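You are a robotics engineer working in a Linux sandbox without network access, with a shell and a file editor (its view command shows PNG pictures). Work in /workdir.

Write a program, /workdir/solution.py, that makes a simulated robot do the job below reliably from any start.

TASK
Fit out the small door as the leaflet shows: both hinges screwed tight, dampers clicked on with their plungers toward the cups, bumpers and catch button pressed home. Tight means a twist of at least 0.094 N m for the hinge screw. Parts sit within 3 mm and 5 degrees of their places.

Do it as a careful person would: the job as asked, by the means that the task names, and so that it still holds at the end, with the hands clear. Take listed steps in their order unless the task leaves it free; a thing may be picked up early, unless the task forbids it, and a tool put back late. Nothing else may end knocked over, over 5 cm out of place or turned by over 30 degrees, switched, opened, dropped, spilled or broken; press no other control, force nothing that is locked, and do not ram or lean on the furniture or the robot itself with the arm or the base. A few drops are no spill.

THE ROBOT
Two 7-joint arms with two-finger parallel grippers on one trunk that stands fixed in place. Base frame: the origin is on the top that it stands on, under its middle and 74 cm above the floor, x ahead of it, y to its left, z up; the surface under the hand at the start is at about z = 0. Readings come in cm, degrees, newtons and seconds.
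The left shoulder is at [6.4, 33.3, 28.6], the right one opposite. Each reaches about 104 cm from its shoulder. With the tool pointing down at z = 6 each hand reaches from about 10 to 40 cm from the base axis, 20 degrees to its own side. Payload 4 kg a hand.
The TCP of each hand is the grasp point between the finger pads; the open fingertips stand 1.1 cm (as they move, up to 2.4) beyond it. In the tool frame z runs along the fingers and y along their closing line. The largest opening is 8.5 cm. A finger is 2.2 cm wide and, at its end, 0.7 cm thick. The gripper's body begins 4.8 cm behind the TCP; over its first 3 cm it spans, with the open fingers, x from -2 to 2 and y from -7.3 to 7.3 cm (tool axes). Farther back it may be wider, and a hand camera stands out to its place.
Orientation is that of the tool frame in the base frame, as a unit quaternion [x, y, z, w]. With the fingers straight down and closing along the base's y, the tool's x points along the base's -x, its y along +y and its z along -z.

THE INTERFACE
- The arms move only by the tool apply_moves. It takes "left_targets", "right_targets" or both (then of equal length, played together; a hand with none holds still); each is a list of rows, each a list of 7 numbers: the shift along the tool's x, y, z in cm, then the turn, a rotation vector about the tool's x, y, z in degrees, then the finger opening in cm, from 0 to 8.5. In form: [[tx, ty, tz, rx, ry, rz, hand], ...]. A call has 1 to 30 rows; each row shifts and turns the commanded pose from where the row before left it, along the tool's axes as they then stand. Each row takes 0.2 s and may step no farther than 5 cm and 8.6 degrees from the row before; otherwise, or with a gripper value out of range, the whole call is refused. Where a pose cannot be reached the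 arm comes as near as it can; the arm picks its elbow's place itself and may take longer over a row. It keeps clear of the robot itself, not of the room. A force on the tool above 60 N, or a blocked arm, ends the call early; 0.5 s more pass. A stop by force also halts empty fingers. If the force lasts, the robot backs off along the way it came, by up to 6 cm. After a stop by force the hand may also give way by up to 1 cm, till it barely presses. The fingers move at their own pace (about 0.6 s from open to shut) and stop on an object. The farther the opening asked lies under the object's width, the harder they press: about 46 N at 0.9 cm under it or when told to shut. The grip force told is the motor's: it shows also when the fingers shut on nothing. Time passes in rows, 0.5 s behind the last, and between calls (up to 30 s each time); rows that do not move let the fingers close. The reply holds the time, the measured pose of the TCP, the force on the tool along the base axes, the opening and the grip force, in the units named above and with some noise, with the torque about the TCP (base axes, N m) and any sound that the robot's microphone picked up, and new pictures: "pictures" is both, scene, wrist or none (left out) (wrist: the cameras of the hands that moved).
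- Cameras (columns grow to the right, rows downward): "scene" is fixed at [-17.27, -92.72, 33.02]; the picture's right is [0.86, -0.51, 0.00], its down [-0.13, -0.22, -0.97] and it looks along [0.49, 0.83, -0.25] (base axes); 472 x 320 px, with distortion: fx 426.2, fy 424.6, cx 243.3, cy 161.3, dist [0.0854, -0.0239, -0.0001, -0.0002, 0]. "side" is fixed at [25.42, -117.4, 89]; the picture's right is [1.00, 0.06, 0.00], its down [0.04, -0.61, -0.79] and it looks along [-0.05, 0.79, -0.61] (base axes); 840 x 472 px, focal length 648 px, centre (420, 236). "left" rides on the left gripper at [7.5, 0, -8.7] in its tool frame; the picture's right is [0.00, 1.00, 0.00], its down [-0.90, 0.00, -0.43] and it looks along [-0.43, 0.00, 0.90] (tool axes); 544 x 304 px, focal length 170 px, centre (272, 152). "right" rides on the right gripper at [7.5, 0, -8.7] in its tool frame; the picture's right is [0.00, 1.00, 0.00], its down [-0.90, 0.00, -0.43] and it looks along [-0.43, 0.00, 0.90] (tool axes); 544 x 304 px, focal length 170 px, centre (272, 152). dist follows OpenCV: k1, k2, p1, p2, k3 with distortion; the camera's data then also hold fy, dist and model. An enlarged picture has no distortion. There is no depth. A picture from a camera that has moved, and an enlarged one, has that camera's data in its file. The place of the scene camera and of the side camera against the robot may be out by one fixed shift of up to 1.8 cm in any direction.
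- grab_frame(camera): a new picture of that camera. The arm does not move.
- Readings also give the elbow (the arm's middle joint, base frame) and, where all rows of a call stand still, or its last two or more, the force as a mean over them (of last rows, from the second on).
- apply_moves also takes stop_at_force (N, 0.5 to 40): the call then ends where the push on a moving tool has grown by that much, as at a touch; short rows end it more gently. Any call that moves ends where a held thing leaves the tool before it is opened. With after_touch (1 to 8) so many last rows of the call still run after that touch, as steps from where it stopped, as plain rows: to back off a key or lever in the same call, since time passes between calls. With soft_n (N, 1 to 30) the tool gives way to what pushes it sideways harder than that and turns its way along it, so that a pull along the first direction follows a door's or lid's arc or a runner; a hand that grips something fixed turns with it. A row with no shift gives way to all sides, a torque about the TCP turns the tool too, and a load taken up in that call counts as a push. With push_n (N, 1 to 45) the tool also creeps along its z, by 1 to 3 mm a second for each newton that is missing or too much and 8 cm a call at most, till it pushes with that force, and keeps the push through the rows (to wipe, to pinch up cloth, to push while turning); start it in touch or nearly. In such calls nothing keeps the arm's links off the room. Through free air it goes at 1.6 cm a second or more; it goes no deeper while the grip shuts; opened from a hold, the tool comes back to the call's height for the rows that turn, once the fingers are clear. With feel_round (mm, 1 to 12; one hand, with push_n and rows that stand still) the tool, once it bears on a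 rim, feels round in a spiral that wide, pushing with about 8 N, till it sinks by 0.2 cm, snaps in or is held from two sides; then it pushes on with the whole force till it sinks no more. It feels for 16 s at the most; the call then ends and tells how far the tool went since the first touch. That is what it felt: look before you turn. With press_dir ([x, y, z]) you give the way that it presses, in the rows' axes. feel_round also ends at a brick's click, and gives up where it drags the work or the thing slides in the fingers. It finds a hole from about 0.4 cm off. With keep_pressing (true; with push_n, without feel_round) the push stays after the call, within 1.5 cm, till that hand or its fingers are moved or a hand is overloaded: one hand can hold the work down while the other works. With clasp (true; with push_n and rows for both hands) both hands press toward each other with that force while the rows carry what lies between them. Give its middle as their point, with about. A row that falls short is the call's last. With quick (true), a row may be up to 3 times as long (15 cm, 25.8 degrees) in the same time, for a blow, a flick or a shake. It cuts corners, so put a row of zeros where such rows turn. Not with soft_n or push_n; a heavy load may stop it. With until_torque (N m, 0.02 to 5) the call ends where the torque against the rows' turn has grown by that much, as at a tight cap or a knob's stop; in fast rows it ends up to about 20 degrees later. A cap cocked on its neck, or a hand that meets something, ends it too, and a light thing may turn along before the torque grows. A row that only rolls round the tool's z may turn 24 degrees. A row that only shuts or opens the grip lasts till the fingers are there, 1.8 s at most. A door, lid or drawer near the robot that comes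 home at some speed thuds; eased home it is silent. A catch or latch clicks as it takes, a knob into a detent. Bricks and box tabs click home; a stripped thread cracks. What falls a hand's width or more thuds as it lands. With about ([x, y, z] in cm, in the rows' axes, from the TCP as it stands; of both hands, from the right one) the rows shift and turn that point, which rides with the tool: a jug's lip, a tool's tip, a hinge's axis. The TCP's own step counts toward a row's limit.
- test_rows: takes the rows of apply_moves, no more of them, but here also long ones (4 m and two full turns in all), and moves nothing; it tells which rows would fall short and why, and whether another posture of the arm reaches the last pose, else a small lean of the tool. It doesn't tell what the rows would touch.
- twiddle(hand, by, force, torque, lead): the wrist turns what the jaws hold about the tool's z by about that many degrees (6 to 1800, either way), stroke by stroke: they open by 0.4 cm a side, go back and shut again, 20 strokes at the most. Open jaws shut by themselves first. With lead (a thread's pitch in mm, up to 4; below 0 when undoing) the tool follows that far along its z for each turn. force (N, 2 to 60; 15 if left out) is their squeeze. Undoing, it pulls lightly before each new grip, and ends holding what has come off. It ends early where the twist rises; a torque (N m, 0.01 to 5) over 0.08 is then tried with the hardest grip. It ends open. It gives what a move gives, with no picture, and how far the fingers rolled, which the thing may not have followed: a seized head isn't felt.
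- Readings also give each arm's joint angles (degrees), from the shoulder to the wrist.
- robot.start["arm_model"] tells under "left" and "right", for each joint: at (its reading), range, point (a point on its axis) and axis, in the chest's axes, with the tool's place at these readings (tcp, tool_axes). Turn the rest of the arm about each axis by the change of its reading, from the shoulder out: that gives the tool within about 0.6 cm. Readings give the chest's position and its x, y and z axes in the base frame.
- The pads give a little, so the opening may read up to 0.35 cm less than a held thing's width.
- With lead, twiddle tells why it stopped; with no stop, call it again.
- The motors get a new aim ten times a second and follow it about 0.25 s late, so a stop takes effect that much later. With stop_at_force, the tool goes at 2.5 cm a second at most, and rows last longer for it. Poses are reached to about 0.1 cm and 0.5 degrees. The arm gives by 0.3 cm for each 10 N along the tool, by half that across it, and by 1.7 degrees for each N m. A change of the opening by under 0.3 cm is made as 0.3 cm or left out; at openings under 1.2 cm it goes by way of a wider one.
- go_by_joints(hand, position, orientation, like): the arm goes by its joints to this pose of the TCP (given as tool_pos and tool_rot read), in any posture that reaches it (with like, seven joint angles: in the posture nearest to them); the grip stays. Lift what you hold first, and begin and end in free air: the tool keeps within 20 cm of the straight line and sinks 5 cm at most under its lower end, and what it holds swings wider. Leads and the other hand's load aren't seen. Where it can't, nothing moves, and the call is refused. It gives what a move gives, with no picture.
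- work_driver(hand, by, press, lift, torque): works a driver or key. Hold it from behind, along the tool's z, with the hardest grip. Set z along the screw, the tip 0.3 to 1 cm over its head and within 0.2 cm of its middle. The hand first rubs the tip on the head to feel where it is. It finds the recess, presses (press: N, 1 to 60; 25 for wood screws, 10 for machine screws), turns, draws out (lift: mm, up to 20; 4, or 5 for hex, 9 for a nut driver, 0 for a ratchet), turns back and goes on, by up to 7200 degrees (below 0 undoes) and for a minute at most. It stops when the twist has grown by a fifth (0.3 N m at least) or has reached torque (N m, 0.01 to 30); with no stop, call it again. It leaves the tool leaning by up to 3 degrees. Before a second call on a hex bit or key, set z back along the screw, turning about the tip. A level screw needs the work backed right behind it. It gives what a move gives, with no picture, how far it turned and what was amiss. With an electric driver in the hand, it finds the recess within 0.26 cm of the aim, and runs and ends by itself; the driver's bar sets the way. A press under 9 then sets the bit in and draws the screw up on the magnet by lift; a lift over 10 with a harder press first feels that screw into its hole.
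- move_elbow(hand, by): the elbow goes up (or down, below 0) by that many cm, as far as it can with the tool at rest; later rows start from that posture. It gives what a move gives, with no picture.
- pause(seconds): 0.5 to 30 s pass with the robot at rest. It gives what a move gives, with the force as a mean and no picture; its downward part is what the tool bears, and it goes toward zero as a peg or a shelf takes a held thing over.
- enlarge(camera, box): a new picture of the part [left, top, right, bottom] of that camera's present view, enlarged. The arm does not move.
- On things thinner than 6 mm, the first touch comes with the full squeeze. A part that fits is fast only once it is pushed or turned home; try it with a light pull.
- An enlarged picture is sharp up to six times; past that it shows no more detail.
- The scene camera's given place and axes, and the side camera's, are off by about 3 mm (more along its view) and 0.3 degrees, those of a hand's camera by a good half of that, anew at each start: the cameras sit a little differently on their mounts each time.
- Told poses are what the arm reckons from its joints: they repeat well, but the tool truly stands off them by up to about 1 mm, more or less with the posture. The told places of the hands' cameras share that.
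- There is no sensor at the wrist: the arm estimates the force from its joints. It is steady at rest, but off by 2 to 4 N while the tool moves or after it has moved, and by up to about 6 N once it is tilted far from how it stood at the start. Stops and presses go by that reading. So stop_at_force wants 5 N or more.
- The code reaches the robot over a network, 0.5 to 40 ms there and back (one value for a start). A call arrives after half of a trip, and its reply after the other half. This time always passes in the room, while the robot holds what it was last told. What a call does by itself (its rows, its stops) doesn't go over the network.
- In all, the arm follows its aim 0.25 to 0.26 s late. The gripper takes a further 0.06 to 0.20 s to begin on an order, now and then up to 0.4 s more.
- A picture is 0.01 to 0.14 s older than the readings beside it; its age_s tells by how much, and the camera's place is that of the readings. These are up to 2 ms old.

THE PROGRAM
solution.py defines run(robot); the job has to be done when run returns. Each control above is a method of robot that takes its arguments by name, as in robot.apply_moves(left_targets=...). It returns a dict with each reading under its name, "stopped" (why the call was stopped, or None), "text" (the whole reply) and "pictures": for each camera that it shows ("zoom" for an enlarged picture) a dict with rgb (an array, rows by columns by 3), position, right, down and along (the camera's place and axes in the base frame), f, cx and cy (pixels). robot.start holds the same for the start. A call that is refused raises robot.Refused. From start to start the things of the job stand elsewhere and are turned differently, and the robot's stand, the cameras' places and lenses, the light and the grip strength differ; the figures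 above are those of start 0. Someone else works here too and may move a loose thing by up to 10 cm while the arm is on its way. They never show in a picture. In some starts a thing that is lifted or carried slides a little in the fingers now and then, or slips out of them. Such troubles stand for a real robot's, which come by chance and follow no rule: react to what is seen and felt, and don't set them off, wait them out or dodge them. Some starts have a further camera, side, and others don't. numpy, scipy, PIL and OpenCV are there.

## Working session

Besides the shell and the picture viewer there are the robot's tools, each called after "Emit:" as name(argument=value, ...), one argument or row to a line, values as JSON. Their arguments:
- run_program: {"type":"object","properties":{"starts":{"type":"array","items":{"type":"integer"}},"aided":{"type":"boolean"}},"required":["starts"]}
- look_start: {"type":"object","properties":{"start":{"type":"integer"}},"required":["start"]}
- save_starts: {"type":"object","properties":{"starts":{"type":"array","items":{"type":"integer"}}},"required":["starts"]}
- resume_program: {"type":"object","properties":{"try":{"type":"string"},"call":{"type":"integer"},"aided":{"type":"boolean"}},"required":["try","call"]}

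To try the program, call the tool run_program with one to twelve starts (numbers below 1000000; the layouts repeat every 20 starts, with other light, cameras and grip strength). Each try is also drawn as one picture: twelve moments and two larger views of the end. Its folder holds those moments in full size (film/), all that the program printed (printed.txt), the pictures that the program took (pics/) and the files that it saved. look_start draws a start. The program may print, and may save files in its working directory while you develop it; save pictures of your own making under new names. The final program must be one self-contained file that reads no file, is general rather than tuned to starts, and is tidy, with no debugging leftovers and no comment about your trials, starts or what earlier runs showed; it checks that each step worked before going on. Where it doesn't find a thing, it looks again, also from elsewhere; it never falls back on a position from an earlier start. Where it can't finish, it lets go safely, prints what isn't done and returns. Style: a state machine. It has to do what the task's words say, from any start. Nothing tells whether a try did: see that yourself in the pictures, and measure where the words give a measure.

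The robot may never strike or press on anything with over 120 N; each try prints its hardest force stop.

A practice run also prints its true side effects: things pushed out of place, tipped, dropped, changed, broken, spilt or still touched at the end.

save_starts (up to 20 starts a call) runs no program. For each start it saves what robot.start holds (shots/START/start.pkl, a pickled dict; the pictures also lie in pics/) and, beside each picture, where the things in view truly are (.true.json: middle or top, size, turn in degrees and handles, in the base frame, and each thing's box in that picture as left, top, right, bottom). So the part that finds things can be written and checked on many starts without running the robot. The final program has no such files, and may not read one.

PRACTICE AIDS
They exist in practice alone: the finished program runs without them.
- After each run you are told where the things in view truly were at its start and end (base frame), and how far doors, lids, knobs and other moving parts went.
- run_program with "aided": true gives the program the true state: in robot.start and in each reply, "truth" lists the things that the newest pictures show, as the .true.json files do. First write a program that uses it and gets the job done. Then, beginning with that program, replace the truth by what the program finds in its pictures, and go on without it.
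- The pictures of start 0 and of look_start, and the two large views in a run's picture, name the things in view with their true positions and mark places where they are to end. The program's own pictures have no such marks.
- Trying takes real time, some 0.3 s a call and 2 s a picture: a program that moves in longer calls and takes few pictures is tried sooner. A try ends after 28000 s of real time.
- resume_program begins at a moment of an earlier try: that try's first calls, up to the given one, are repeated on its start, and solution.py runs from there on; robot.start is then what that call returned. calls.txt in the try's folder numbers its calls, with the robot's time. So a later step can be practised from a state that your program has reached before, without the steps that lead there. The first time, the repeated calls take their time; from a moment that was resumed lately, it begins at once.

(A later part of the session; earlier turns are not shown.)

```bash
cd /workdir; cat src/h_things.py src/h_pegs.py
```

```text
# ----------------------------------------------------------------------------- the things to be handled

FIT, PASS, MOVE = range(3)      # a grasp serves to fit a thing, to pass it to the other hand, or only to move it

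PITCHES = (0, -10, 10, -20, 20, -30, 30, -40, 40, -50, 50)
OFFSETS = (0.0, -0.45, 0.45, -0.85, 0.85)


class Grasp:
    """A way to hold a thing: the tool's pose in the thing's frame and the width between the pads.
    A point of the thing lies between the pads, x off their middle and depth behind their tips."""

    def __init__(self, rot, point, x, depth, width, slack):
        self.tool = Pose(point - rot @ [x, 0.0, fingertip(width) - depth], rot)
        self.point, self.width, self.opening = np.array(point, float), width, round(width + slack, 2)
        self.use, self.cost, self.failures = FIT, 0.6 * abs(x), 0

    @property
    def tips(self):
        return self.tool.at(corners(span(PAD), (0.0,), (fingertip(self.width),)))

    def serving(self, use, cost=0.0):
        self.use, self.cost = use, self.cost + cost
        return self


class Loose(Body):
    """A thing that rests on a ground of some height. The hand looks at it from its standoff
    before it takes it, knows it where it fits with its likeness, and frees it by its lift."""

    standoff, likeness, lift = 3.0, 0.45, 2.5

    def __init__(self, name, solid, pose, ground):
        super().__init__(solid, pose)
        self.name, self.whole, self.ground = name, solid, ground

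    @property
    def middle(self):
        return self.pose.at(self.solid.middles[0])

    def awkward_grasps(self):
        return ()


def from_above(edge):
    """The tool's axes in a thing's frame for a grasp from its top, with the pads' edges along a direction."""
    edge = unit(np.r_[edge[:2], 0.0])
    return np.column_stack([edge, np.cross(-UP, edge), -UP])


class Large(Loose):
    """A hinge or a damper, which may lie askew. It is sought within its reach, where its least area shows."""

    def __init__(self, pose, room):
        super().__init__(type(self).__name__.lower(), self.shape, pose, 0.0)
        self.ground = ground_at(self.middle, room.grounds)

    @classmethod
    def lying(cls, ground, *rots):
        return [Pose((ground - (cls.shape.corners @ rot[2]).min()) * UP, rot) for rot in rots]

    @staticmethod
    def sight(sight, point):
        return sight

    def fit(self, sights, spread):
        """Moves it to where some pictures show it, and tells how clearly they do."""
        guess, middle = self.pose, self.solid.corners.mean(0)

        def place(x):
            rot = rot_z(x[3]) @ guess.rot @ rot_y(x[4]) @ rot_x(x[5])
            return Pose(guess.at(middle) + x[:3] - rot @ middle, rot)

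        self.pose, _ = fit(self.solid, place, spread, sights, 0.01)
        return clarity(self.solid, self.pose, sights)

    def refit(self, view, room):
        point = np.r_[self.middle[:2], self.ground]
        return self.fit([self.sight(sight_of(view, point, room, self), point)], (0.5, 0.5, 0.1, 4.0, 1.0, 1.0))


class Hinge(Large):
    shape, reach, least_area, likeness, askew = HINGE, 9.0, 5.0, 0.25, 1.0

    @classmethod
    def rests(cls, ground):
        sunk = [Pose((ground + 0.2) * UP, rot_y(3.0))] * (ground > 0.0)
        return cls.lying(ground, rot_y(-4.0), rot_y(16.0)) + sunk

    def grasps(self):
        for yaw, pitch, along, x in product((0, 180), PITCHES[:9], (3.6, 4.6), (0.0, 0.5)):
            yield Grasp(aim(yaw, pitch), (along, 0.0, 0.95), x * np.sign(pitch), 0.6, 1.5, 1.8).serving(FIT, along - 3.6)


class Damper(Large):
    shape, reach, least_area, likeness, askew = DAMPER, 5.0, 1.0, 0.25, 0.1

    @staticmethod
    def sight(sight, point):
        return Sight(sight.view, black(sight.view, point), sight.hiders)

    @classmethod
    def rests(cls, ground):
        on_rail = [Pose((RAIL_TOP + 1.3) * UP)] * (ground == BOARD_TOP)
        return cls.lying(ground, *(rot_x(roll) for roll in (0, 90, 180, 270))) + on_rail

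    def grasps(self):
        """The grasps across its sides and, where it has fallen over, across its ends."""
        for yaw, pitch in product((0, 180), PITCHES[:9]):
            yield Grasp(aim(yaw, pitch), (0.0, 0.0, -0.5), 0.01 * pitch, 0.45, 2.2, 1.2)
        for yaw, roll in product((90, -90), range(90, 271, 15)):
            yield Grasp(rot_x(roll) @ aim(yaw), (0.6, 0.0, -0.6), 0.0, 0.4, 4.4, 1.2).serving(PASS)

    def offered(self, edge):
        return Grasp(from_above(edge), (0.0, 0.0, -0.5), 0.0, 0.45, 2.2, 1.2)


class Driver(Loose):
    """The electric screwdriver. It is held so that its bar does not hide the bit from the camera."""

    standoff, lift = 4.0, 9.5

    def __init__(self, pose):
        super().__init__("screwdriver", DRIVER_ZONE, pose, 0.0)
        self.whole = DRIVER_IN_HAND

    def grasps(self):
        for yaw in (90.0, -90.0):
            yield Grasp(aim(yaw), (0.0, 0.0, -2.3), 0.0, fingertip(4.2), 4.2, 2.0)

    def refit(self, view, room):
        self.pose, score = fit_driver(view, self.pose)
        return score


class Part(Loose):
    """A screw, bumper or button, tilted so far from upright."""

    standoff, lift = 0.0, 2.0

    def __init__(self, peg, pose, tilt, ground):
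        super().__init__(peg.name, peg.solid if tilt else peg.cap, pose, ground)
        self.peg, self.whole, self.tilt = peg, peg.solid, tilt

    def fit(self, sight, reach, angle):
        """Moves it to where a picture shows it, and tells how well it fits there."""
        self.pose, score = fit(self.solid, slide(self.pose), (reach, reach, angle if self.tilt % 180 else 0.1), [sight])
        return score

    def refit(self, view, room):
        sight = sight_of(view, np.r_[self.pose.pos[:2], self.ground], room, self)
        return HIDDEN + (self.fit(sight, 0.45, 12.0) - HIDDEN) / max(0.2, sight.share(self.solid, self.pose))

    def grasps(self):
        """The grasps across its head or its stem."""
        peg, inward, lies = self.peg, self.pose.rot.T, self.tilt % 180
        along = heading(self.pose.rot[:, 2]) if lies else self.pose.yaw
        for yaw, pitch, x in product(range(0, 360, 180 if lies else 20), PITCHES + (-60,), OFFSETS):
            rot = inward @ aim(along + yaw, pitch)
            head = Grasp(rot, (0.0, 0.0, 0.0), x, 0.36 if lies and peg is BUTTON else 0.25, 2.0 * peg.radius, 0.9)
            upright = rot[2, 2] < -0.7 and head.tips[:, 2].min() + peg.tip > 0.7
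            stem_hidden = 0.07 * max(0.0, -pitch)
            yield head.serving(FIT, 2.0 * (1.0 + rot[2, 2]) + stem_hidden) if upright else head.serving(MOVE)
            stem = Grasp(rot, (0.0, 0.0, 0.28 - peg.tip), x, 0.28, STEM, 1.0)
            if self.tilt == 180.0 and stem.tips[:, 2].max() < -peg.head / 2 - 0.22:
                yield stem.serving(PASS, 0.06 * max(0.0, 30.0 - abs(pitch)))
        if 75.0 < self.tilt < 100.0:
            point = np.array([0.0, 0.0, 0.3 - peg.tip])
            depth = min(0.4, self.pose.at(point)[2] - self.ground - 0.03)
            for yaw, side in ((0.0, -1.0), (180.0, 1.0)):
                x = side * (PAD - (0.42 if peg is SCREW else 0.3))
                yield Grasp(inward @ aim(along + yaw), point, x, depth, STEM, 1.0).serving(PASS, -0.5 * side)

    def awkward_grasps(self):
        """Grasps from any side, on whatever comes between the pads, for a part in a tight corner."""
        points = self.pose.at(self.solid.points)
        middle = self.pose.pos if self.tilt % 180 == 0 else points.mean(0)
        for yaw, pitch, roll in product(range(0, 360, 15), PITCHES + (-5, 5, -15, 15), (0, -8, 8)):
            rot = aim(yaw, pitch) @ rot_x(roll)
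            local = (points - middle) @ rot
            reach = np.ptp(local[:, 1]) / 2 + 0.4 + PAD_THICKNESS
            for x in OFFSETS + (-1.15, 1.15):
                lowest = middle[2] - x * rot[2, 0] - PAD * abs(rot[2, 0]) - reach * abs(rot[2, 1])
                depth = (self.ground + 0.06 - lowest) / rot[2, 2]
                inside = np.minimum(PAD - np.abs(local[:, 0] + x), depth - local[:, 2])
                held, near = local[inside > 0.17], local[inside > -0.1]
                if len(held) > 8 and np.ptp(held[:, 1]) > max(0.45, np.ptp(near[:, 1]) - 0.2):
                    ends = [held[side * held[:, 1] > (side * held[:, 1]).max() - 0.05].mean(0) for side in (-1, 1)]
                    skew = np.linalg.norm(swing(ends[1] - ends[0], (0.0, 1.0, 0.0)))
                    point, width = middle + rot[:, 1] * (ends[0][1] + ends[1][1]) / 2, np.ptp(held[:, 1])
                    grasp = Grasp(self.pose.rot.T @ rot, self.pose.local(point), x, depth, width, 0.7 + -width % 0.25)
                    yield grasp.serving(MOVE, 2.0 + 0.1 * abs(roll) + 0.1 * skew)

    def offered(self, edge):
        return Grasp(from_above(edge), (0.0, 0.0, 0.0), 0.0, 0.22, 2.0 * self.peg.radius, 0.8)


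# ----------------------------------------------------------------------------- finding the loose things

def surroundings(image, scale):
    """The median of an image over a few cm."""
    shrink = max(1.0, scale / 5.0)
    small = cv2.resize(image, None, fx=1 / shrink, fy=1 / shrink, interpolation=cv2.INTER_AREA)
    return cv2.resize(ndimage.median_filter(small, 15), image.shape[::-1])


def on_smooth(view, scale, light):
    """Evidence of something black or with fine detail, on a smooth and light face."""
    detail = blur(np.abs(light - blur(light, max(1.5, 0.035 * scale))), 0.02 * scale) * view.unhidden
    rough = cv2.erode(cv2.morphologyEx(detail, cv2.MORPH_CLOSE, disc(0.14 * scale)), disc(0.045 * scale))
    return np.maximum(ramp(rough - 1.3 * surroundings(detail, 1.6 * scale), 0.002, 0.015),
                      ramp(light - surroundings(light, scale), -0.5, -0.9))


def black(view, point):
    """Evidence of black plastic near a point."""
    scale = view.scale(point)
    light = blur(view.tones[..., 0], 0.025 * scale)
    near = view.cover([ring(*point[:2], point[2] + 1.0, 3.5, 16)[0]]) & view.unhidden
    darkest, ground = np.percentile(light[near] if near.any() else light, (8, 60))
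    return np.minimum(ramp(light, ground - 0.2 * (ground - darkest), darkest + 0.45 * (ground - darkest)), ramp(blur(view.tones[..., 1], 0.05 * scale), 0.6, 0.3))


def unlike_ground(view, scale, grounds, known):
    """Evidence of a small part on the table or on one of the grounds (boards and door)."""
    light, warm, _ = cv2.split(np.where(view.unhidden[..., None], view.tones, np.median(view.tones[view.unhidden], axis=0)))
    filled = cv2.morphologyEx(warm, cv2.MORPH_CLOSE, disc(0.1 * scale))
    if scale > 25.0:
        evidence = ramp(blur(warm, 0.02 * scale) / np.clip(surroundings(warm, scale), 0.3, 0.9), 0.92, 0.6)
    else:
        evidence = ramp(filled / np.clip(surroundings(filled, scale), 0.38, 0.7), 0.72, 0.35)
    for ground in grounds:
        top = ground.pose.at(ground.solid.corners[1::2])
        face = cv2.erode(np.uint8(view.cover([top])), disc(0.2 * scale)) > 0
        evidence[view.cover(ground.blocks, (0.35 if ground.solid is DOOR else 0.2) * scale)] = 0.0
        if face.any() and ground.solid is DOOR:
            evidence[face] = on_smooth(view, scale, light)[face]
            evidence[view.cover([ground.pose.at(ring(*cup, 2.2, 16)[0]) for cup in CUPS])] = 0.0
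        elif face.any():
            evidence[face] = ramp(filled / np.median(filled[face]), 0.62, 0.3)[face]
    evidence[view.cover([block for body in known for block in body.blocks], 0.15 * scale)] = 0.0
    brass = yellow(view, scale) * ~view.cover([block for body in known if body.solid is LEAFLET_ZONE for block in body.blocks])
    return np.where(brass > 0.0, np.maximum(evidence, brass), evidence) * view.unhidden


def ground_at(point, grounds):
    """The height of the surface under a point."""
    for ground in grounds:
        if np.all(np.abs(ground.pose.local(point)[:2]) < ground.solid.corners[:, :2].max(0)):
            return float(ground.pose.pos[2])
    return 0.0


def blobs(view, evidence, scale, grounds):
    """The points on the table or the grounds where something may be, each with its area."""
    count, _, stats, centres = cv2.connectedComponentsWithStats(np.uint8(blur(evidence, 0.08 * scale) > 0.3))
    found = []
    for area, centre in zip(stats[1:, cv2.CC_STAT_AREA], centres[1:]):
        for height in sorted({0.0} | {ground.pose.pos[2] for ground in grounds}, reverse=True):
            point = view.on_plane(centre, height + 0.5)
            if ground_at(point, grounds) == height:
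                found.append((np.r_[point[:2], height], area / view.scale(point) ** 2))
                break
    return [(point, area) for point, area in found if 0.2 < area < 80.0]


def sight_of(view, point, room, but=None):
    """A view made ready for fitting a thing that rests at a point."""
    known = room.fittings + [thing for thing in room.loose if thing is not but]
    evidence = unlike_ground(view, view.scale(point), room.grounds, known)
    return Sight(view, evidence, known + [body for body in room.grounds if body.pose.pos[2] > point[2] + 0.1])


def identify_large(views, point, room):
    """The hinge or damper that some close views show at a point, or None."""
    sights, scale = [sight_of(view, point, room) for view in views], views[0].scale(point)
    smooth = blur(sights[0].layers[..., 2], 0.04 * scale)
    if point[2] == DOOR_TOP:
        smooth = cv2.morphologyEx(smooth, cv2.MORPH_CLOSE, disc(0.8 * scale))
    grounds = {ground_at(near, room.grounds) for near in point + ring(0.0, 0.0, 0.0, 2.5, 8)[0]}
    for kind in (Hinge, Damper):
        readings, own = [], [kind.sight(sight, point) for sight in sights]
        for rest in [rest for ground in grounds for rest in kind.rests(ground)]:
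            plan = Plan(views[0], rest.pos[2], point, kind.reach, 0.1)
            poses = all_round(np.r_[point[:2], rest.pos[2]], 6, 360, rest.rot)
            found = match(plan, plan.lay(smooth) * plan.seen, kind.shape, poses, 0.4)
            for area, pose in found[:1] + [entry for entry in found if abs(wrap(entry[1].yaw - found[0][1].yaw)) > 150][:1]:
                if area > kind.least_area:
                    thing = kind(pose, room)
                    thing.fit(own, (0.8, 0.8, 0.4 * kind.askew, 12.0, 8.0 * kind.askew, 8.0 * kind.askew))
                    readings.append((thing.fit(own, (0.3, 0.3, 0.3 * kind.askew, 4.0, 6.0 * kind.askew, 6.0 * kind.askew)), thing))
        score, thing = max(readings, key=lambda reading: reading[0], default=(0.0, None))
        if score > kind.likeness and np.linalg.norm((thing.middle - point)[:2]) < 0.5 * kind.reach:
            return kind(thing.pose, room)
    return None


def identify_small(views, point, room):
    """The small part that some close views show at a point, or None."""
    sights = [sight_of(view, point, room) for view in views]
    plan = Plan(views[0], point[2] + 0.5, point, 2.4, 0.06)
    laid = plan.lay(blur(sights[0].layers[..., 2], 0.02 * views[0].scale(point)))
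    laid[~plan.cover([ring(*plan.point(40, 40), 2.1, 24)[0]]) & (laid > 0.0)] = 0.0
    brass = [yellow(view, view.scale(point)) > 0.0 for view in views]
    readings = []
    for peg in PEGS:
        for tilt in peg.rests + ((0.0,) if point[2] == BOARD_TOP else ()):
            poses = [peg.lying(point, tilt, yaw) for yaw in range(0, 360, 12 if tilt % 180 else 360)]
            found = match(plan, laid, peg.solid if tilt else peg.cap, poses if tilt else [Pose(point + peg.stands * UP)], 0.12)
            for _, pose in found[:1] + [entry for entry in found if abs(wrap(entry[1].yaw - found[0][1].yaw)) > 70][:1]:
                part = Part(peg, pose, tilt, point[2])
                edges = [part.fit(sights[0], 0.3, 16.0)]
                twins = [part] + [Part(peg, part.pose, tilt, point[2]) for _ in sights[1:]]
                edges += [twin.fit(sight, 0.25, 5.0) for twin, sight in zip(twins[1:], sights[1:])]
                masks = [view.cover(twin.blocks) & view.unhidden for view, twin in zip(views, twins)]
                areas = [sight.layers[mask, 2].sum() / sight.view.scale(point) ** 2 for sight, mask in zip(sights, masks)]
                gold = max(is_brass[mask].sum() / (mask.sum() + 1.0) for is_brass, mask in zip(brass, masks))
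                if (gold > 0.3) == (peg is BUTTON):
                    readings.append((np.mean(edges) + 0.25 * (not tilt), np.mean(areas), part))
    largest = max([0.7] + [area for _, area, _ in readings])
    scores = [edges + 0.5 * area / largest for edges, area, _ in readings]
    best = readings[np.argmax(scores)] if scores and max(scores) > 0.6 else None
    return best[2] if best and best[1] > 0.1 else None


def fit_offered(thing, guess, views, holder):
    """The pose of a thing that the other hand holds out, and how well it fits the views."""
    def place(x):
        return guess @ Pose(x[:3], from_vector(x[3:]))

    sights = [Sight(view, None, [holder]) for view in views]
    pose, _ = fit(thing.whole, place, (0.5, 0.5, 0.5, 8.0, 8.0, 0.1 if isinstance(thing, Part) else 3.0), sights, 0.02)
    return pose, clarity(thing.whole, pose, sights)


def fit_standing(peg, pose, view):
    """Where a view shows a part standing upright near a pose, and how well."""
    sights = [Sight(view)]
    pose, _ = fit(peg.cap, slide(pose), (0.3, 0.3, 0.1), sights)
    return pose, clarity(peg.cap, pose, sights)
```

```bash
cd /workdir; cat src/i_room.py src/j_survey.py src/j_track.py
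```

```text
# ----------------------------------------------------------------------------- keeping clear

TABLE = Solid([(span(150.0), span(150.0), (-10.0, 0.0))], step=100.0)
UNKNOWN = Solid([((12.0, 80.0), span(80.0), (0.0, 27.0))], step=100.0)
COLUMN = Solid([(span(4.8), span(2.0), (0.0, 33.0)), (span(2.0), span(4.8), (0.0, 33.0))], step=100.0)
POLE = Solid([(span(4.5), span(4.5), (0.0, 90.0)), (span(6.6), span(6.6), (0.0, 6.0))], step=100.0)
DRIVER_ZONE = Solid([(span(2.15), span(2.15), (-13.4, 0.0)), (span(3.8), span(0.5), (-12.3, -11.3)),
                     (span(1.0), span(1.0), (-15.6, -13.4))], step=100.0)
HAND_DRIVER_ZONE = Solid([(span(1.8), span(1.8), (-12.6, 0.2))], step=100.0)
DRIVER_IN_HAND = Solid([(span(2.1), span(2.1), (-13.4, 0.0)), (span(4.3), span(0.6), (-12.5, -11.0)),
                        (span(0.9), span(0.9), (-17.0, -13.4)), (span(0.3), span(0.3), (-DRIVER_LENGTH, -17.0))], step=100.0)
WRIST = Solid([(span(a * radius), span(b * radius), zs) for radius, zs in ((4.1, (-10.5, -7.0)), (4.6, (-35.0, -10.5)))
               for a, b in ((1.0, 0.41), (0.41, 1.0), (0.74, 0.74))]
              + [((3.8, 10.4), span(2.2), (-12.5, -8.1)), ((4.6, 7.5), span(4.6), (-21.0, -14.0))], step=100.0)
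TOUCHING = -0.12          # the room to spare where a pad just touches something


def boxes_of(bodies):
    """The middles, axes and half sizes of the boxes round the blocks of some bodies."""
    return (np.vstack([body.pose.at(body.solid.middles) for body in bodies]),
            np.vstack([[body.pose.rot] * len(body.solid.middles) for body in bodies]),
            np.vstack([body.solid.halves for body in bodies]))


def limbs(starts, ends, radius):
    """Boxes round the links of an arm."""
    along = unit(ends - starts)
    side = unit(np.cross(along, (0.01, 0.0, 1.0)))
    halves = np.full(starts.shape, radius)
    halves[:, 0] += np.linalg.norm(ends - starts, axis=1) / 2
    return (starts + ends) / 2, np.stack([along, side, np.cross(along, side)], axis=2), halves


def gaps(ours, theirs, enough):
    """For each of our boxes, the gap to the nearest of theirs, exact only where it is less than enough."""
    offset = theirs[0][None] - ours[0][:, None]
    outside = np.abs(np.einsum("nmi,mij->nmj", offset, theirs[1])) - theirs[2]
    near, other = np.nonzero(outside.max(2) - np.linalg.norm(ours[2], axis=1)[:, None] < enough)
    a, b = ours[1][near].transpose(0, 2, 1), theirs[1][other].transpose(0, 2, 1)
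    axes = np.concatenate([a, b, unit(np.cross(a[:, :, None], b[:, None] + 1e-4).reshape(-1, 9, 3))], axis=1)
    apart = (np.abs(axes @ offset[near, other, :, None]) - np.abs(axes @ ours[1][near]) @ ours[2][near, :, None]
             - np.abs(axes @ theirs[1][other]) @ theirs[2][other, :, None])
    least = np.full(len(ours[0]), float(enough))
    np.minimum.at(least, near, apart.max(axis=(1, 2), initial=-np.inf))
    return least


class Room:
    """What is known of the things on the table."""

    def __init__(self, shoulders):
        self.fixed = [Body(TABLE, Pose(np.zeros(3))), Body(POLE, Pose(np.zeros(3)))]
        self.fixed += [Body(COLUMN, Pose(np.r_[at[:2], 0.0], rot_z(yaw))) for at in shoulders for yaw in (0, 45)]
        self.things = {}
        self.loose = []

    def named(self, *beginnings):
        return [body for name, body in self.things.items() if name.startswith(beginnings)]

    @property
    def grounds(self):
        return self.named("door", "screw board", "hinge board")

    @property
    def fittings(self):
        """All but the grounds and the loose things."""
        return self.fixed[1:] + [body for body in self.things.values() if body not in self.grounds]

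    def forget(self, thing):
        self.loose[:] = [other for other in self.loose if other is not thing]
        for name in [name for name, other in self.things.items() if other is thing]:
            del self.things[name]

    def bodies(self, but=()):
        return [body for body in self.fixed + list(self.things.values()) + self.loose if body not in but]


def hover(pose):
    """Where the tool waits, and looks, before it comes down to a pose."""
    return pose.backed(2.0).raised(1.3)


class Hand(Arm):
    """An arm that plans its ways round the things in the room, and uses its camera."""

    def __init__(self, robot, name):
        super().__init__(robot, name)
        self.eye = Eye(self)
        self.room = self.other = self.held = self.grasp = None
        self.trail = []       # the poses that it last came by
        self.side = np.sign(self.kin.shoulder[1])
        self.home = Pose([26.0, 56.0 * self.side, 33.0], aim(180.0 + 45.0 * self.side))
        self.hub = Pose([32.0, 14.0 * self.side, 36.0], aim(180.0))

    @property
    def load(self):
        """What the hand holds, in the tool frame."""
        return self.held and Body(self.held.whole, self.grasp.tool.inverse())

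    def check_load(self):
        if self.held and self.gap < max(0.2, self.grasp.width - 0.8):
            thing, self.held, self.grasp = self.held, None, None
            raise Lost(thing, self.pose.pos, "slipped out of the fingers")

    def outline(self, poses, gap, load):
        """The boxes round the hand, its load and its forearm at some poses, and the gap each should keep."""
        pos, rot = np.array([pose.pos for pose in poses]), np.array([pose.rot for pose in poses])
        own = [Body(fingers(round(gap, 1)), Pose(np.zeros(3))), Body(WRIST, Pose(np.zeros(3)))]
        middles, axes, halves = boxes_of(own + ([load] if load else []))
        _, wrist, elbow = self.kin.posture(poses)
        hand = (pos[:, None] + middles @ rot.transpose(0, 2, 1), rot[:, None] @ axes, np.tile(halves, (len(pos), 1, 1)))
        boxes = [np.concatenate([part, limb[:, None]], axis=1) for part, limb in zip(hand, limbs(wrist, elbow, 4.6))]
        margins = np.r_[0.02 + 0.035 * np.abs(2.4 - middles[:, 2]), 1.5]
        return [part.reshape(-1, *part.shape[2:]) for part in boxes], margins

    def spare(self, poses, gap=None, load=None, but=(), alone=False):
        """How much room the hand has to spare at each of some poses, up to 2 cm; if alone,
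        once the other hand is parked."""
        other = self.other
        elbow = other.kin.posture([other.home])[2] if alone else other.reading("elbow")[None]
        things = [boxes_of(self.room.bodies(but)), limbs(other.kin.shoulder[None], elbow, 5.0),
                  other.outline([other.home if alone else other.goal], other.gap, other.load)[0]]
        boxes, margins = self.outline(poses, self.opening if gap is None else gap, load)
        least = gaps(boxes, [np.concatenate(column) for column in zip(*things)], 4.0)
        return np.minimum((least.reshape(len(poses), -1) - margins).min(1), 2.0)

    def access(self, poses, gap, ground, but=()):
        """The room to spare beside the hand as it comes down to each of some poses over a ground
        of some height; -1 where it can't."""
        spare = np.full(len(poses), -1.0)
        under = [body for body in [self.room.fixed[0]] + self.room.grounds if body.pose.pos[2] < ground + 0.1]
        fine = np.nonzero(self.kin.reaches(poses) & self.kin.reaches([hover(pose) for pose in poses]))[0]
        if len(fine):
            fine = fine[self.spare([poses[k].raised(0.2) for k in fine], gap, None, but, True) > TOUCHING]
        if len(fine):
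            path = [step for k in fine for step in (poses[k], poses[k].raised(1.0), hover(poses[k]))]
            spare[fine] = self.spare(path, gap, None, [*but, *under], True).reshape(-1, 3).min(1)
        return spare

    def view_cost(self, pose, points):
        """How badly the camera sees some points from a tool pose."""
        eye = pose.at(CAMERA.pos)
        hidden = np.any([body.hides(eye, points) for body in self.room.fittings + self.room.grounds], axis=0).mean()
        return 6.0 * hidden + 0.06 * max(0.0, np.linalg.norm(swing(UP, eye - points.mean(0))) - 30.0)

    def strain(self, poses):
        """How near to their limits some poses take the joints; 100 where they are out of easy reach."""
        joints = self.kin.posture(poses)[0]
        strain = np.sum((joints[..., 3:] / (141.0, 163.0, 110.0, 163.0)) ** 4, axis=-1) + [[0.0], [0.5]]
        return np.where(self.kin.reaches(poses), np.where(self.kin.easy(joints), strain, 100.0).min(0), 100.0)

    def effort(self, a, b):
        return np.linalg.norm(b.pos - a.pos) / 4.0 + np.linalg.norm(to_vector(b.rot @ a.rot.T)) / 8.0

    def leg(self, a, b, joints, flipped, spares, loose):
        """The poses from a to b (none where both are high enough to go by the joints) and the joints
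        at the end; None where the way is barred. It needs some room to spare at each end, and
        unless loose, the elbow has to stay up."""
        long_load = self.load is not None and self.load.solid is DRIVER_IN_HAND
        if min(a.pos[2], b.pos[2]) > 29.0 and not long_load:
            postures = self.kin.posture([b])[0][:, 0][::-1 if flipped else 1]
            easy = postures[self.kin.easy(postures)]
            if self.kin.reaches([b])[0] and (easy[0, 5] * joints[5] > 0.0 or min(a.pos[2], b.pos[2]) > 35.0):
                return [], easy[0]
        leg = None if flipped else self.kin.lead(joints, a, b, loose)
        if leg is None or (abs(leg[1][2]) > max(40.0, abs(joints[2]) + 10.0) and not (long_load or loose)):
            return None
        close = [pose for p, q in zip([a] + leg[0], leg[0]) for pose in between(p, q, 0, 2.0, 4.0)]
        away = np.linalg.norm([[pose.pos - end.pos for end in (a, b)] for pose in close], axis=2)
        wanted = np.where(away < 9.0, spares, np.maximum(spares, 0.3)).min(1)
        return leg if np.all(self.spare(close, max(self.opening, self.gap), self.load) > wanted) else None

    def way_to(self, goal, loose):
        """The legs (poses, joints at the end, end) that lead to a goal through free air, or None."""
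        nodes = [self.goal, goal, self.hub]
        for end in nodes[:2]:
            upright = aim(lean_and_yaw(end.rot)[1])
            nodes += [Pose(np.r_[end.pos[:2], height], upright) for height in (20.0, 31.0, 44.0)]
            nodes += [end.raised(5.0), end.raised(13.0), end.backed(9.0).raised(1.0),
                      end.raised(max(30.0 - end.pos[2], 2.0))]
        nodes += self.trail * loose + [end.raised(max(36.0 - end.pos[2], 3.0)) for end in nodes[:2]]
        wanted = np.full(len(nodes), 0.2 if loose else 0.8)
        wanted[:2] = np.minimum(self.spare(nodes[:2], max(self.opening, self.gap), self.load) - 0.15, wanted[:2])
        queue, done, count = [(0.0, 0, 0.0, 0, 0, [], self.joints)], set(), 0
        while queue and wanted[1] > TOUCHING - 0.3:
            _, _, cost, last, index, legs, joints = heapq.heappop(queue)
            if index in done:
                continue
            if index != last:
                leg = self.leg(nodes[last], nodes[index], joints, index == len(nodes) - 1, wanted[[last, index]], loose)
                if leg is None or (index == 1 and not self.kin.comfortable(leg[1])):
                    continue
                legs, joints = legs + [(*leg, nodes[index])], leg[1]
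            if index == 1:
                return legs
            done.add(index)
            for k in set(range(len(nodes))) - done:
                total, count = cost + 2.0 + self.effort(nodes[index], nodes[k]), count + 1
                heapq.heappush(queue, (total + self.effort(nodes[k], goal), count, total, index, k, legs, joints))
        return None

    def travel(self, goal, loose=False):
        """Goes to a goal; tells whether there was a way."""
        if self.effort(self.goal, goal) < 0.2:
            return self.line(goal)
        self.raise_elbow()
        legs = self.way_to(goal, loose)
        if legs:
            self.trail = (self.trail + [self.goal] + [end for _, _, end in legs[:-1]])[-5:]
        for by_rows, stage in groupby(legs or [], key=lambda leg: bool(leg[0])):
            stage = list(stage)
            poses = [pose for leg in stage for pose in leg[0]]
            if not by_rows:
                _, joints, end = stage[-1]
                arrived = self.swing_to(end, joints) or (
                    self.swing_to(self.hub, self.kin.posture([self.hub])[0][0, 0]) and self.swing_to(end, joints))
                self.check_load()
                if not arrived:
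                    return False
            elif not self.would_reach(poses):
                return False
            elif not (self.fly(poses) or (self.off(poses[-1])[0] < 2.0 and self.line(poses[-1]))):
                self.check_load()
                raise Stuck(f"the {self.name} arm was held up on its way")
        return legs is not None

    def go(self, goal):
        if not (self.travel(goal) or self.travel(goal, True)):
            raise Stuck(f"the {self.name} arm finds no way")

    def move(self, goal, stride=0.5):
        """A short straight move close to things."""
        if not self.line(goal, stride, stop_at_force=12.0):
            raise Failed(f"the {self.name} hand met something")

    def park(self):
        if self.off(self.home)[0] > 2.0:
            self.go(self.home)

    def stations(self, point, distance, lean=0.0, unlike=None):
        """Poses to see a point from, best first. The line of sight should lean so much from
        the vertical, and differ from that of an earlier view."""
        poses = [Eye.station(point, distance + more, aim(yaw, pitch), above) for yaw in range(0, 360, 30)
                 for pitch, above in ((0, 22), (0, 5), (-20, 22), (-45, 22), (20, 22), (20, 5)) for more in (0, 7, 16)]
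        poses = [pose for pose, fine in zip(poses, self.kin.reaches(poses)) if fine]
        poses = [pose for pose, spare in zip(poses, self.spare(poses) if poses else ()) if spare > 1.0]
        around = point + np.vstack([ring(0.0, 0.0, 0.0, 0.7, 6)[0], 0.5 * UP])
        hiders = self.room.fittings + self.room.grounds
        options = []
        for pose, strain in zip(poses, self.strain(poses) if poses else ()):
            eye = pose.at(CAMERA.pos)
            line = unit(eye - point)
            cost = 3.0 * strain + 0.5 * self.effort(self.goal, pose) + 0.4 * abs(np.degrees(np.arccos(line[2])) - lean)
            cost += 0.9 * (np.linalg.norm(eye - point) - distance) + 1.5 * max(0.0, 10.0 - pose.pos[0])
            cost += 8.0 * np.any([body.hides(eye, around) for body in hiders], axis=0).sum()
            if unlike is not None:
                cost += 0.8 * max(0.0, 50.0 - np.linalg.norm(swing(line, unit(unlike.camera.pos - point))))
            options.append((cost, pose))
        return [pose for cost, pose in sorted(options, key=lambda option: option[0]) if cost < 60.0]

    def look(self, points, margin=0.0, density=0.0):
        self.rest()
        return self.eye.look(points, margin, density)

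    def peek(self, pose, points, heights):
        """Goes to a place above a pose from where neither hand nor load hides some points."""
        poses = [pose.raised(height).shifted(aside * level(way)) for height in heights
                 for aside, way in [(0.0, 0), *product((1.2, 2.5, 4.0, 6.0), range(0, 360, 45))]]
        own = [Body(fingers(round(self.gap, 1)), Pose(np.zeros(3)))] + ([self.load] if self.held else [])
        costs = 3.0 * np.maximum(0.6 - self.spare(poses, self.gap, self.load), 0.0) + 9.0 * ~self.kin.reaches(poses)
        for k, station in enumerate(poses):
            hidden = [body.hides(CAMERA.pos, station.local(points)) for body in own]
            hidden += [body.hides(station.at(CAMERA.pos), points) for body in self.room.fittings]
            costs[k] += 6.0 * np.any(hidden, axis=0).mean() + 0.1 * np.linalg.norm(station.pos - pose.pos)
        if not any(self.travel(poses[k], loose) for loose in (False, True) for k in np.argsort(costs)[:6]):
            raise Stuck(f"the {self.name} arm finds no place to look from")

    def look_at(self, point, distance, margin, lean=0.0, unlike=None, density=0.0):
        """Goes where a point can be seen well, and looks; None where there is no such place."""
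        self.other.park()
        for station in self.stations(np.asarray(point, float), distance, lean, unlike)[:8]:
            if self.travel(station):
                return self.look(point, margin, density)
        return None


# ----------------------------------------------------------------------------- surveying the table

class Bench:
    """The two hands and the room, and the ways of finding things in it."""

    def __init__(self, robot):
        self.robot = robot
        self.left, self.right = self.hands = Hand(robot, "left"), Hand(robot, "right")
        self.left.other, self.right.other = self.right, self.left
        self.room = self.left.room = self.right.room = Room([hand.kin.shoulder for hand in self.hands])
        self.things = self.room.things

    def use(self, hand):
        """Gets the other hand out of this one's way."""
        hand.other.park()
        return hand

    def nearest_hand(self, point):
        return self.left if point[1] > -5.0 else self.right

    def overviews(self, near, density, hand=None):
        """Yields wide views from above, those nearest to a place first, each with its middle."""
        places = [np.array([x, y, 0.0]) for x in (26.0, 35.0) for y in (-48.0, -28.0, -8.0, 8.0, 28.0, 48.0)]
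        for place in sorted(places, key=lambda place: np.linalg.norm(place[:2] - near[:2])):
            viewer = self.use(hand or self.nearest_hand(place))
            if viewer.travel(Pose(place + (1.0, 0.0, 32.0), aim(180.0))):
                yield viewer.look(place + corners(span(20.0), span(22.0), (0.0,)), 0.0, density), place

    def scan(self, what, near, density, finder):
        """Looks from one place after another until the finder finds something."""
        for view, place in self.overviews(np.array(near), density):
            found = finder(view, place)
            if found is not None:
                return found
        raise Failed(f"{what} not found")

    def place_door(self, door):
        """Takes note of where the door is, and of what is fitted to it."""
        if "door" in self.things:
            change = door @ self.things["door"].pose.inverse()
            for body in self.room.named("door", "fitted"):
                body.pose = change @ body.pose
        else:
            self.things["door"] = Body(DOOR, door)

    def find_door(self):
        def finder(view, place):
            door = match_door(find_holes(view, DOOR_TOP, place, 32.0))
            return door and (door, view)

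        middle, found = np.array([34.0, -2.0, 0.0]), None
        if self.use(self.left).travel(Pose(middle + (-2.0, 0.0, 36.0), aim(-90.0, -8.0))):
            found = finder(self.left.look(middle + corners(span(29.0), span(26.0), (0.0,)), 0.0, 10.0), middle)
        door, view = found or self.scan("the door", middle, 13.0, finder)
        self.place_door(door)
        return view

    def calibrate(self, hand):
        """Finds the mount and the colour cast of a hand's camera from the door."""
        door, views = self.things["door"].pose, []
        outward = heading(door.pos - self.use(hand).kin.shoulder)
        for yaw, pitch in ((60.0, 0.0), (140.0, -25.0), (220.0, 20.0), (300.0, -10.0)):
            stations = [Eye.station(door.pos, distance, aim(outward + yaw, share * pitch), 16.0)
                        for share, distance in ((1.0, 38.0), (0.6, 38.0), (1.0, 42.0), (0.3, 42.0), (0.0, 44.0))]
            if any(hand.kin.reaches([s])[0] and hand.spare([s])[0] > 1.0 and hand.travel(s) for s in stations):
                views.append(hand.look(door.at(DOOR_HOLES), 1.0, 13.0))
        hand.eye.mount, door, miss = calibrate(views, door)
        if miss > 0.06:
            raise Failed(f"the {hand.name} camera's views of the door disagree")
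        hand.eye.white = views[0].white + whiteness(views[0], door)
        self.place_door(Pose(np.r_[door.pos[:2], DOOR_TOP], door.rot))

    def find_drivers(self):
        def finder(view, place):
            driver = find_driver(view, DRIVER, DRIVER_TOP, green, place, 28.0)
            other = find_driver(view, HAND_DRIVER, HAND_DRIVER_TOP, orange, place, 28.0)
            return driver and other and (driver, other, view)

        driver, other, view = self.scan("the screwdrivers", (35.0, -28.0), 8.0, finder)
        block = find_block([view], driver, other)
        self.things["driver"] = Driver(Pose(driver.pos, block.rot))
        self.things["hand driver"] = Body(HAND_DRIVER_ZONE, Pose(other.pos, block.rot))
        self.things["block"] = Body(BLOCK, block)

    def find_board(self, name, solid, near):
        self.things.pop(name, None)
        known = list(self.things.values())
        pose = self.scan(f"the {name}", near, 15.0, lambda view, place: find_board(view, solid, place, 28.0, known))
        self.things[name] = Body(solid, pose)

    def survey(self):
        """Finds the things that stand on the table, and calibrates both cameras."""
        for hand in self.hands:
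            hand.line(Pose(np.r_[hand.goal.pos[:2], max(31.0, hand.goal.pos[2])], hand.goal.rot))
        self.things["unknown"] = Body(UNKNOWN, Pose(np.zeros(3)))
        view = self.find_door()
        self.left.eye.white = view.white + whiteness(view, self.things["door"].pose)
        door = [self.things["door"]]
        leaflet = find_leaflet(view.balanced(self.left.eye.white), (50.0, 0.0), 40.0, door)
        leaflet = leaflet or self.scan("the leaflet", (35.0, 0.0), 8.0, lambda v, place: find_leaflet(v, place, 45.0, door))
        self.things["leaflet"] = Body(LEAFLET_ZONE, leaflet)
        self.find_drivers()
        del self.things["unknown"]
        self.calibrate(self.right)
        self.calibrate(self.left)
        self.find_board("hinge board", HINGE_BOARD, (35.0, 28.0))
        self.find_drivers()
        self.find_board("screw board", SCREW_BOARD, (26.0, -28.0))


# ----------------------------------------------------------------------------- keeping track of loose things

LARGE_STOCK = Counter({"hinge": 2, "damper": 2})
SMALL_STOCK = Counter({SCREW.name: 4, BUMPER.name: 2, BUTTON.name: 1})


class Finder(Bench):
    """Finds the loose things, and finds them again when they are not where they were."""

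    def known(self, name):
        return [thing for thing in self.room.loose if thing.name == name]

    def lacking(self, stock):
        """How many things of a stock are neither fitted nor in a hand nor known to lie somewhere."""
        counted = Counter(thing.name for thing in self.room.loose + [hand.held for hand in self.hands if hand.held])
        return sum(max(0, count - counted[name] - len(self.room.named(f"fitted {name}"))) for name, count in stock.items())

    def under(self, point):
        return np.r_[point[:2], ground_at(point, self.room.grounds)]

    def closer(self, point, distance, margin, lean, unlike=None):
        """A close view of a point by whichever hand can get one."""
        hand = self.nearest_hand(point)
        return (hand.look_at(point, distance, margin, lean, unlike)
                or hand.other.look_at(point, distance, margin, lean, unlike))

    def inspect(self, point, stock):
        """Takes note of the thing of a stock that rests near a point, if there is one."""
        identify, distance, margin = (identify_large, 24.0, 6.5) if stock is LARGE_STOCK else (identify_small, 21.0, 2.6)
        first = self.closer(point + 0.4 * UP, distance, margin, 10.0)
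        second = first and self.closer(point + 0.4 * UP, distance, margin, 45.0, first)
        thing = first and identify([view for view in (first, second) if view], point, self.room)
        if thing:
            self.room.loose[:] = [other for other in self.room.loose if np.linalg.norm(other.pose.pos - thing.pose.pos) > 0.7]
            self.room.loose.append(thing)

    def strays(self, view, middle, stock):
        """The points in a view where an unknown thing of a stock may rest, the likeliest first."""
        room, scale = self.room, view.scale(middle)
        least, usual, most = (1.5, 12.0, 80.0) if stock is LARGE_STOCK else (0.2, 1.3, 7.0)
        found = blobs(view, unlike_ground(view, scale, room.grounds, room.fittings + room.loose), scale, room.grounds)
        found.sort(key=lambda blob: 0.03 * np.linalg.norm(blob[0] - middle) - min(1.0, blob[1] / usual))
        return [point for point, area in found if least < area < most and np.linalg.norm(point - middle) < 20.0]

    def sweep(self, place, stock, blanks):
        """Looks down on a place and inspects what shows there; what has twice been a blank is left out."""
        view, earlier = self.nearest_hand(place).look_at(place, 35.0, 17.0, density=16.0), len(blanks)

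        def fresh(point):
            repeats = [k for k, blank in enumerate(blanks) if np.linalg.norm(point - blank) < 1.0]
            return len(repeats) < 2 and all(k < earlier for k in repeats)

        while view and (lacking := self.lacking(stock)):
            point = next(filter(fresh, self.strays(view, place, stock)), None)
            if point is None:
                return
            self.inspect(point, stock)
            if self.lacking(stock) >= lacking:
                blanks.append(point)

    def find(self, stock, near):
        """Looks for what is lacking of a stock, first round a place and then all over the table."""
        places = [self.under(near + (x, y, 0.0)) for x in range(-48, 49, 12) for y in range(-112, 113, 14)]
        places = [place for place in places if 6.0 < place[0] < 54.0 and abs(place[1] + 6.0) < 60.0]
        places.sort(key=lambda place: -np.linalg.norm(place - near))
        blanks = []
        while self.lacking(stock):
            if not places:
                raise Failed(f"{self.lacking(stock)} of the parts ({', '.join(stock)}) not found")
            self.sweep(places.pop(), stock, blanks)

    def find_door_again(self, hand):
        door = self.things["door"].pose
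        known = [body for body in self.room.fittings if body not in self.room.named("fitted")]
        for lean in (0.0, 20.0):
            view = hand.look_at(door.pos, 42.0, 26.0, lean, density=10.0)
            pose = view and fit_door(view, door, known)
            if pose:
                return self.place_door(pose)
        raise Failed("the door is not to be found")
```

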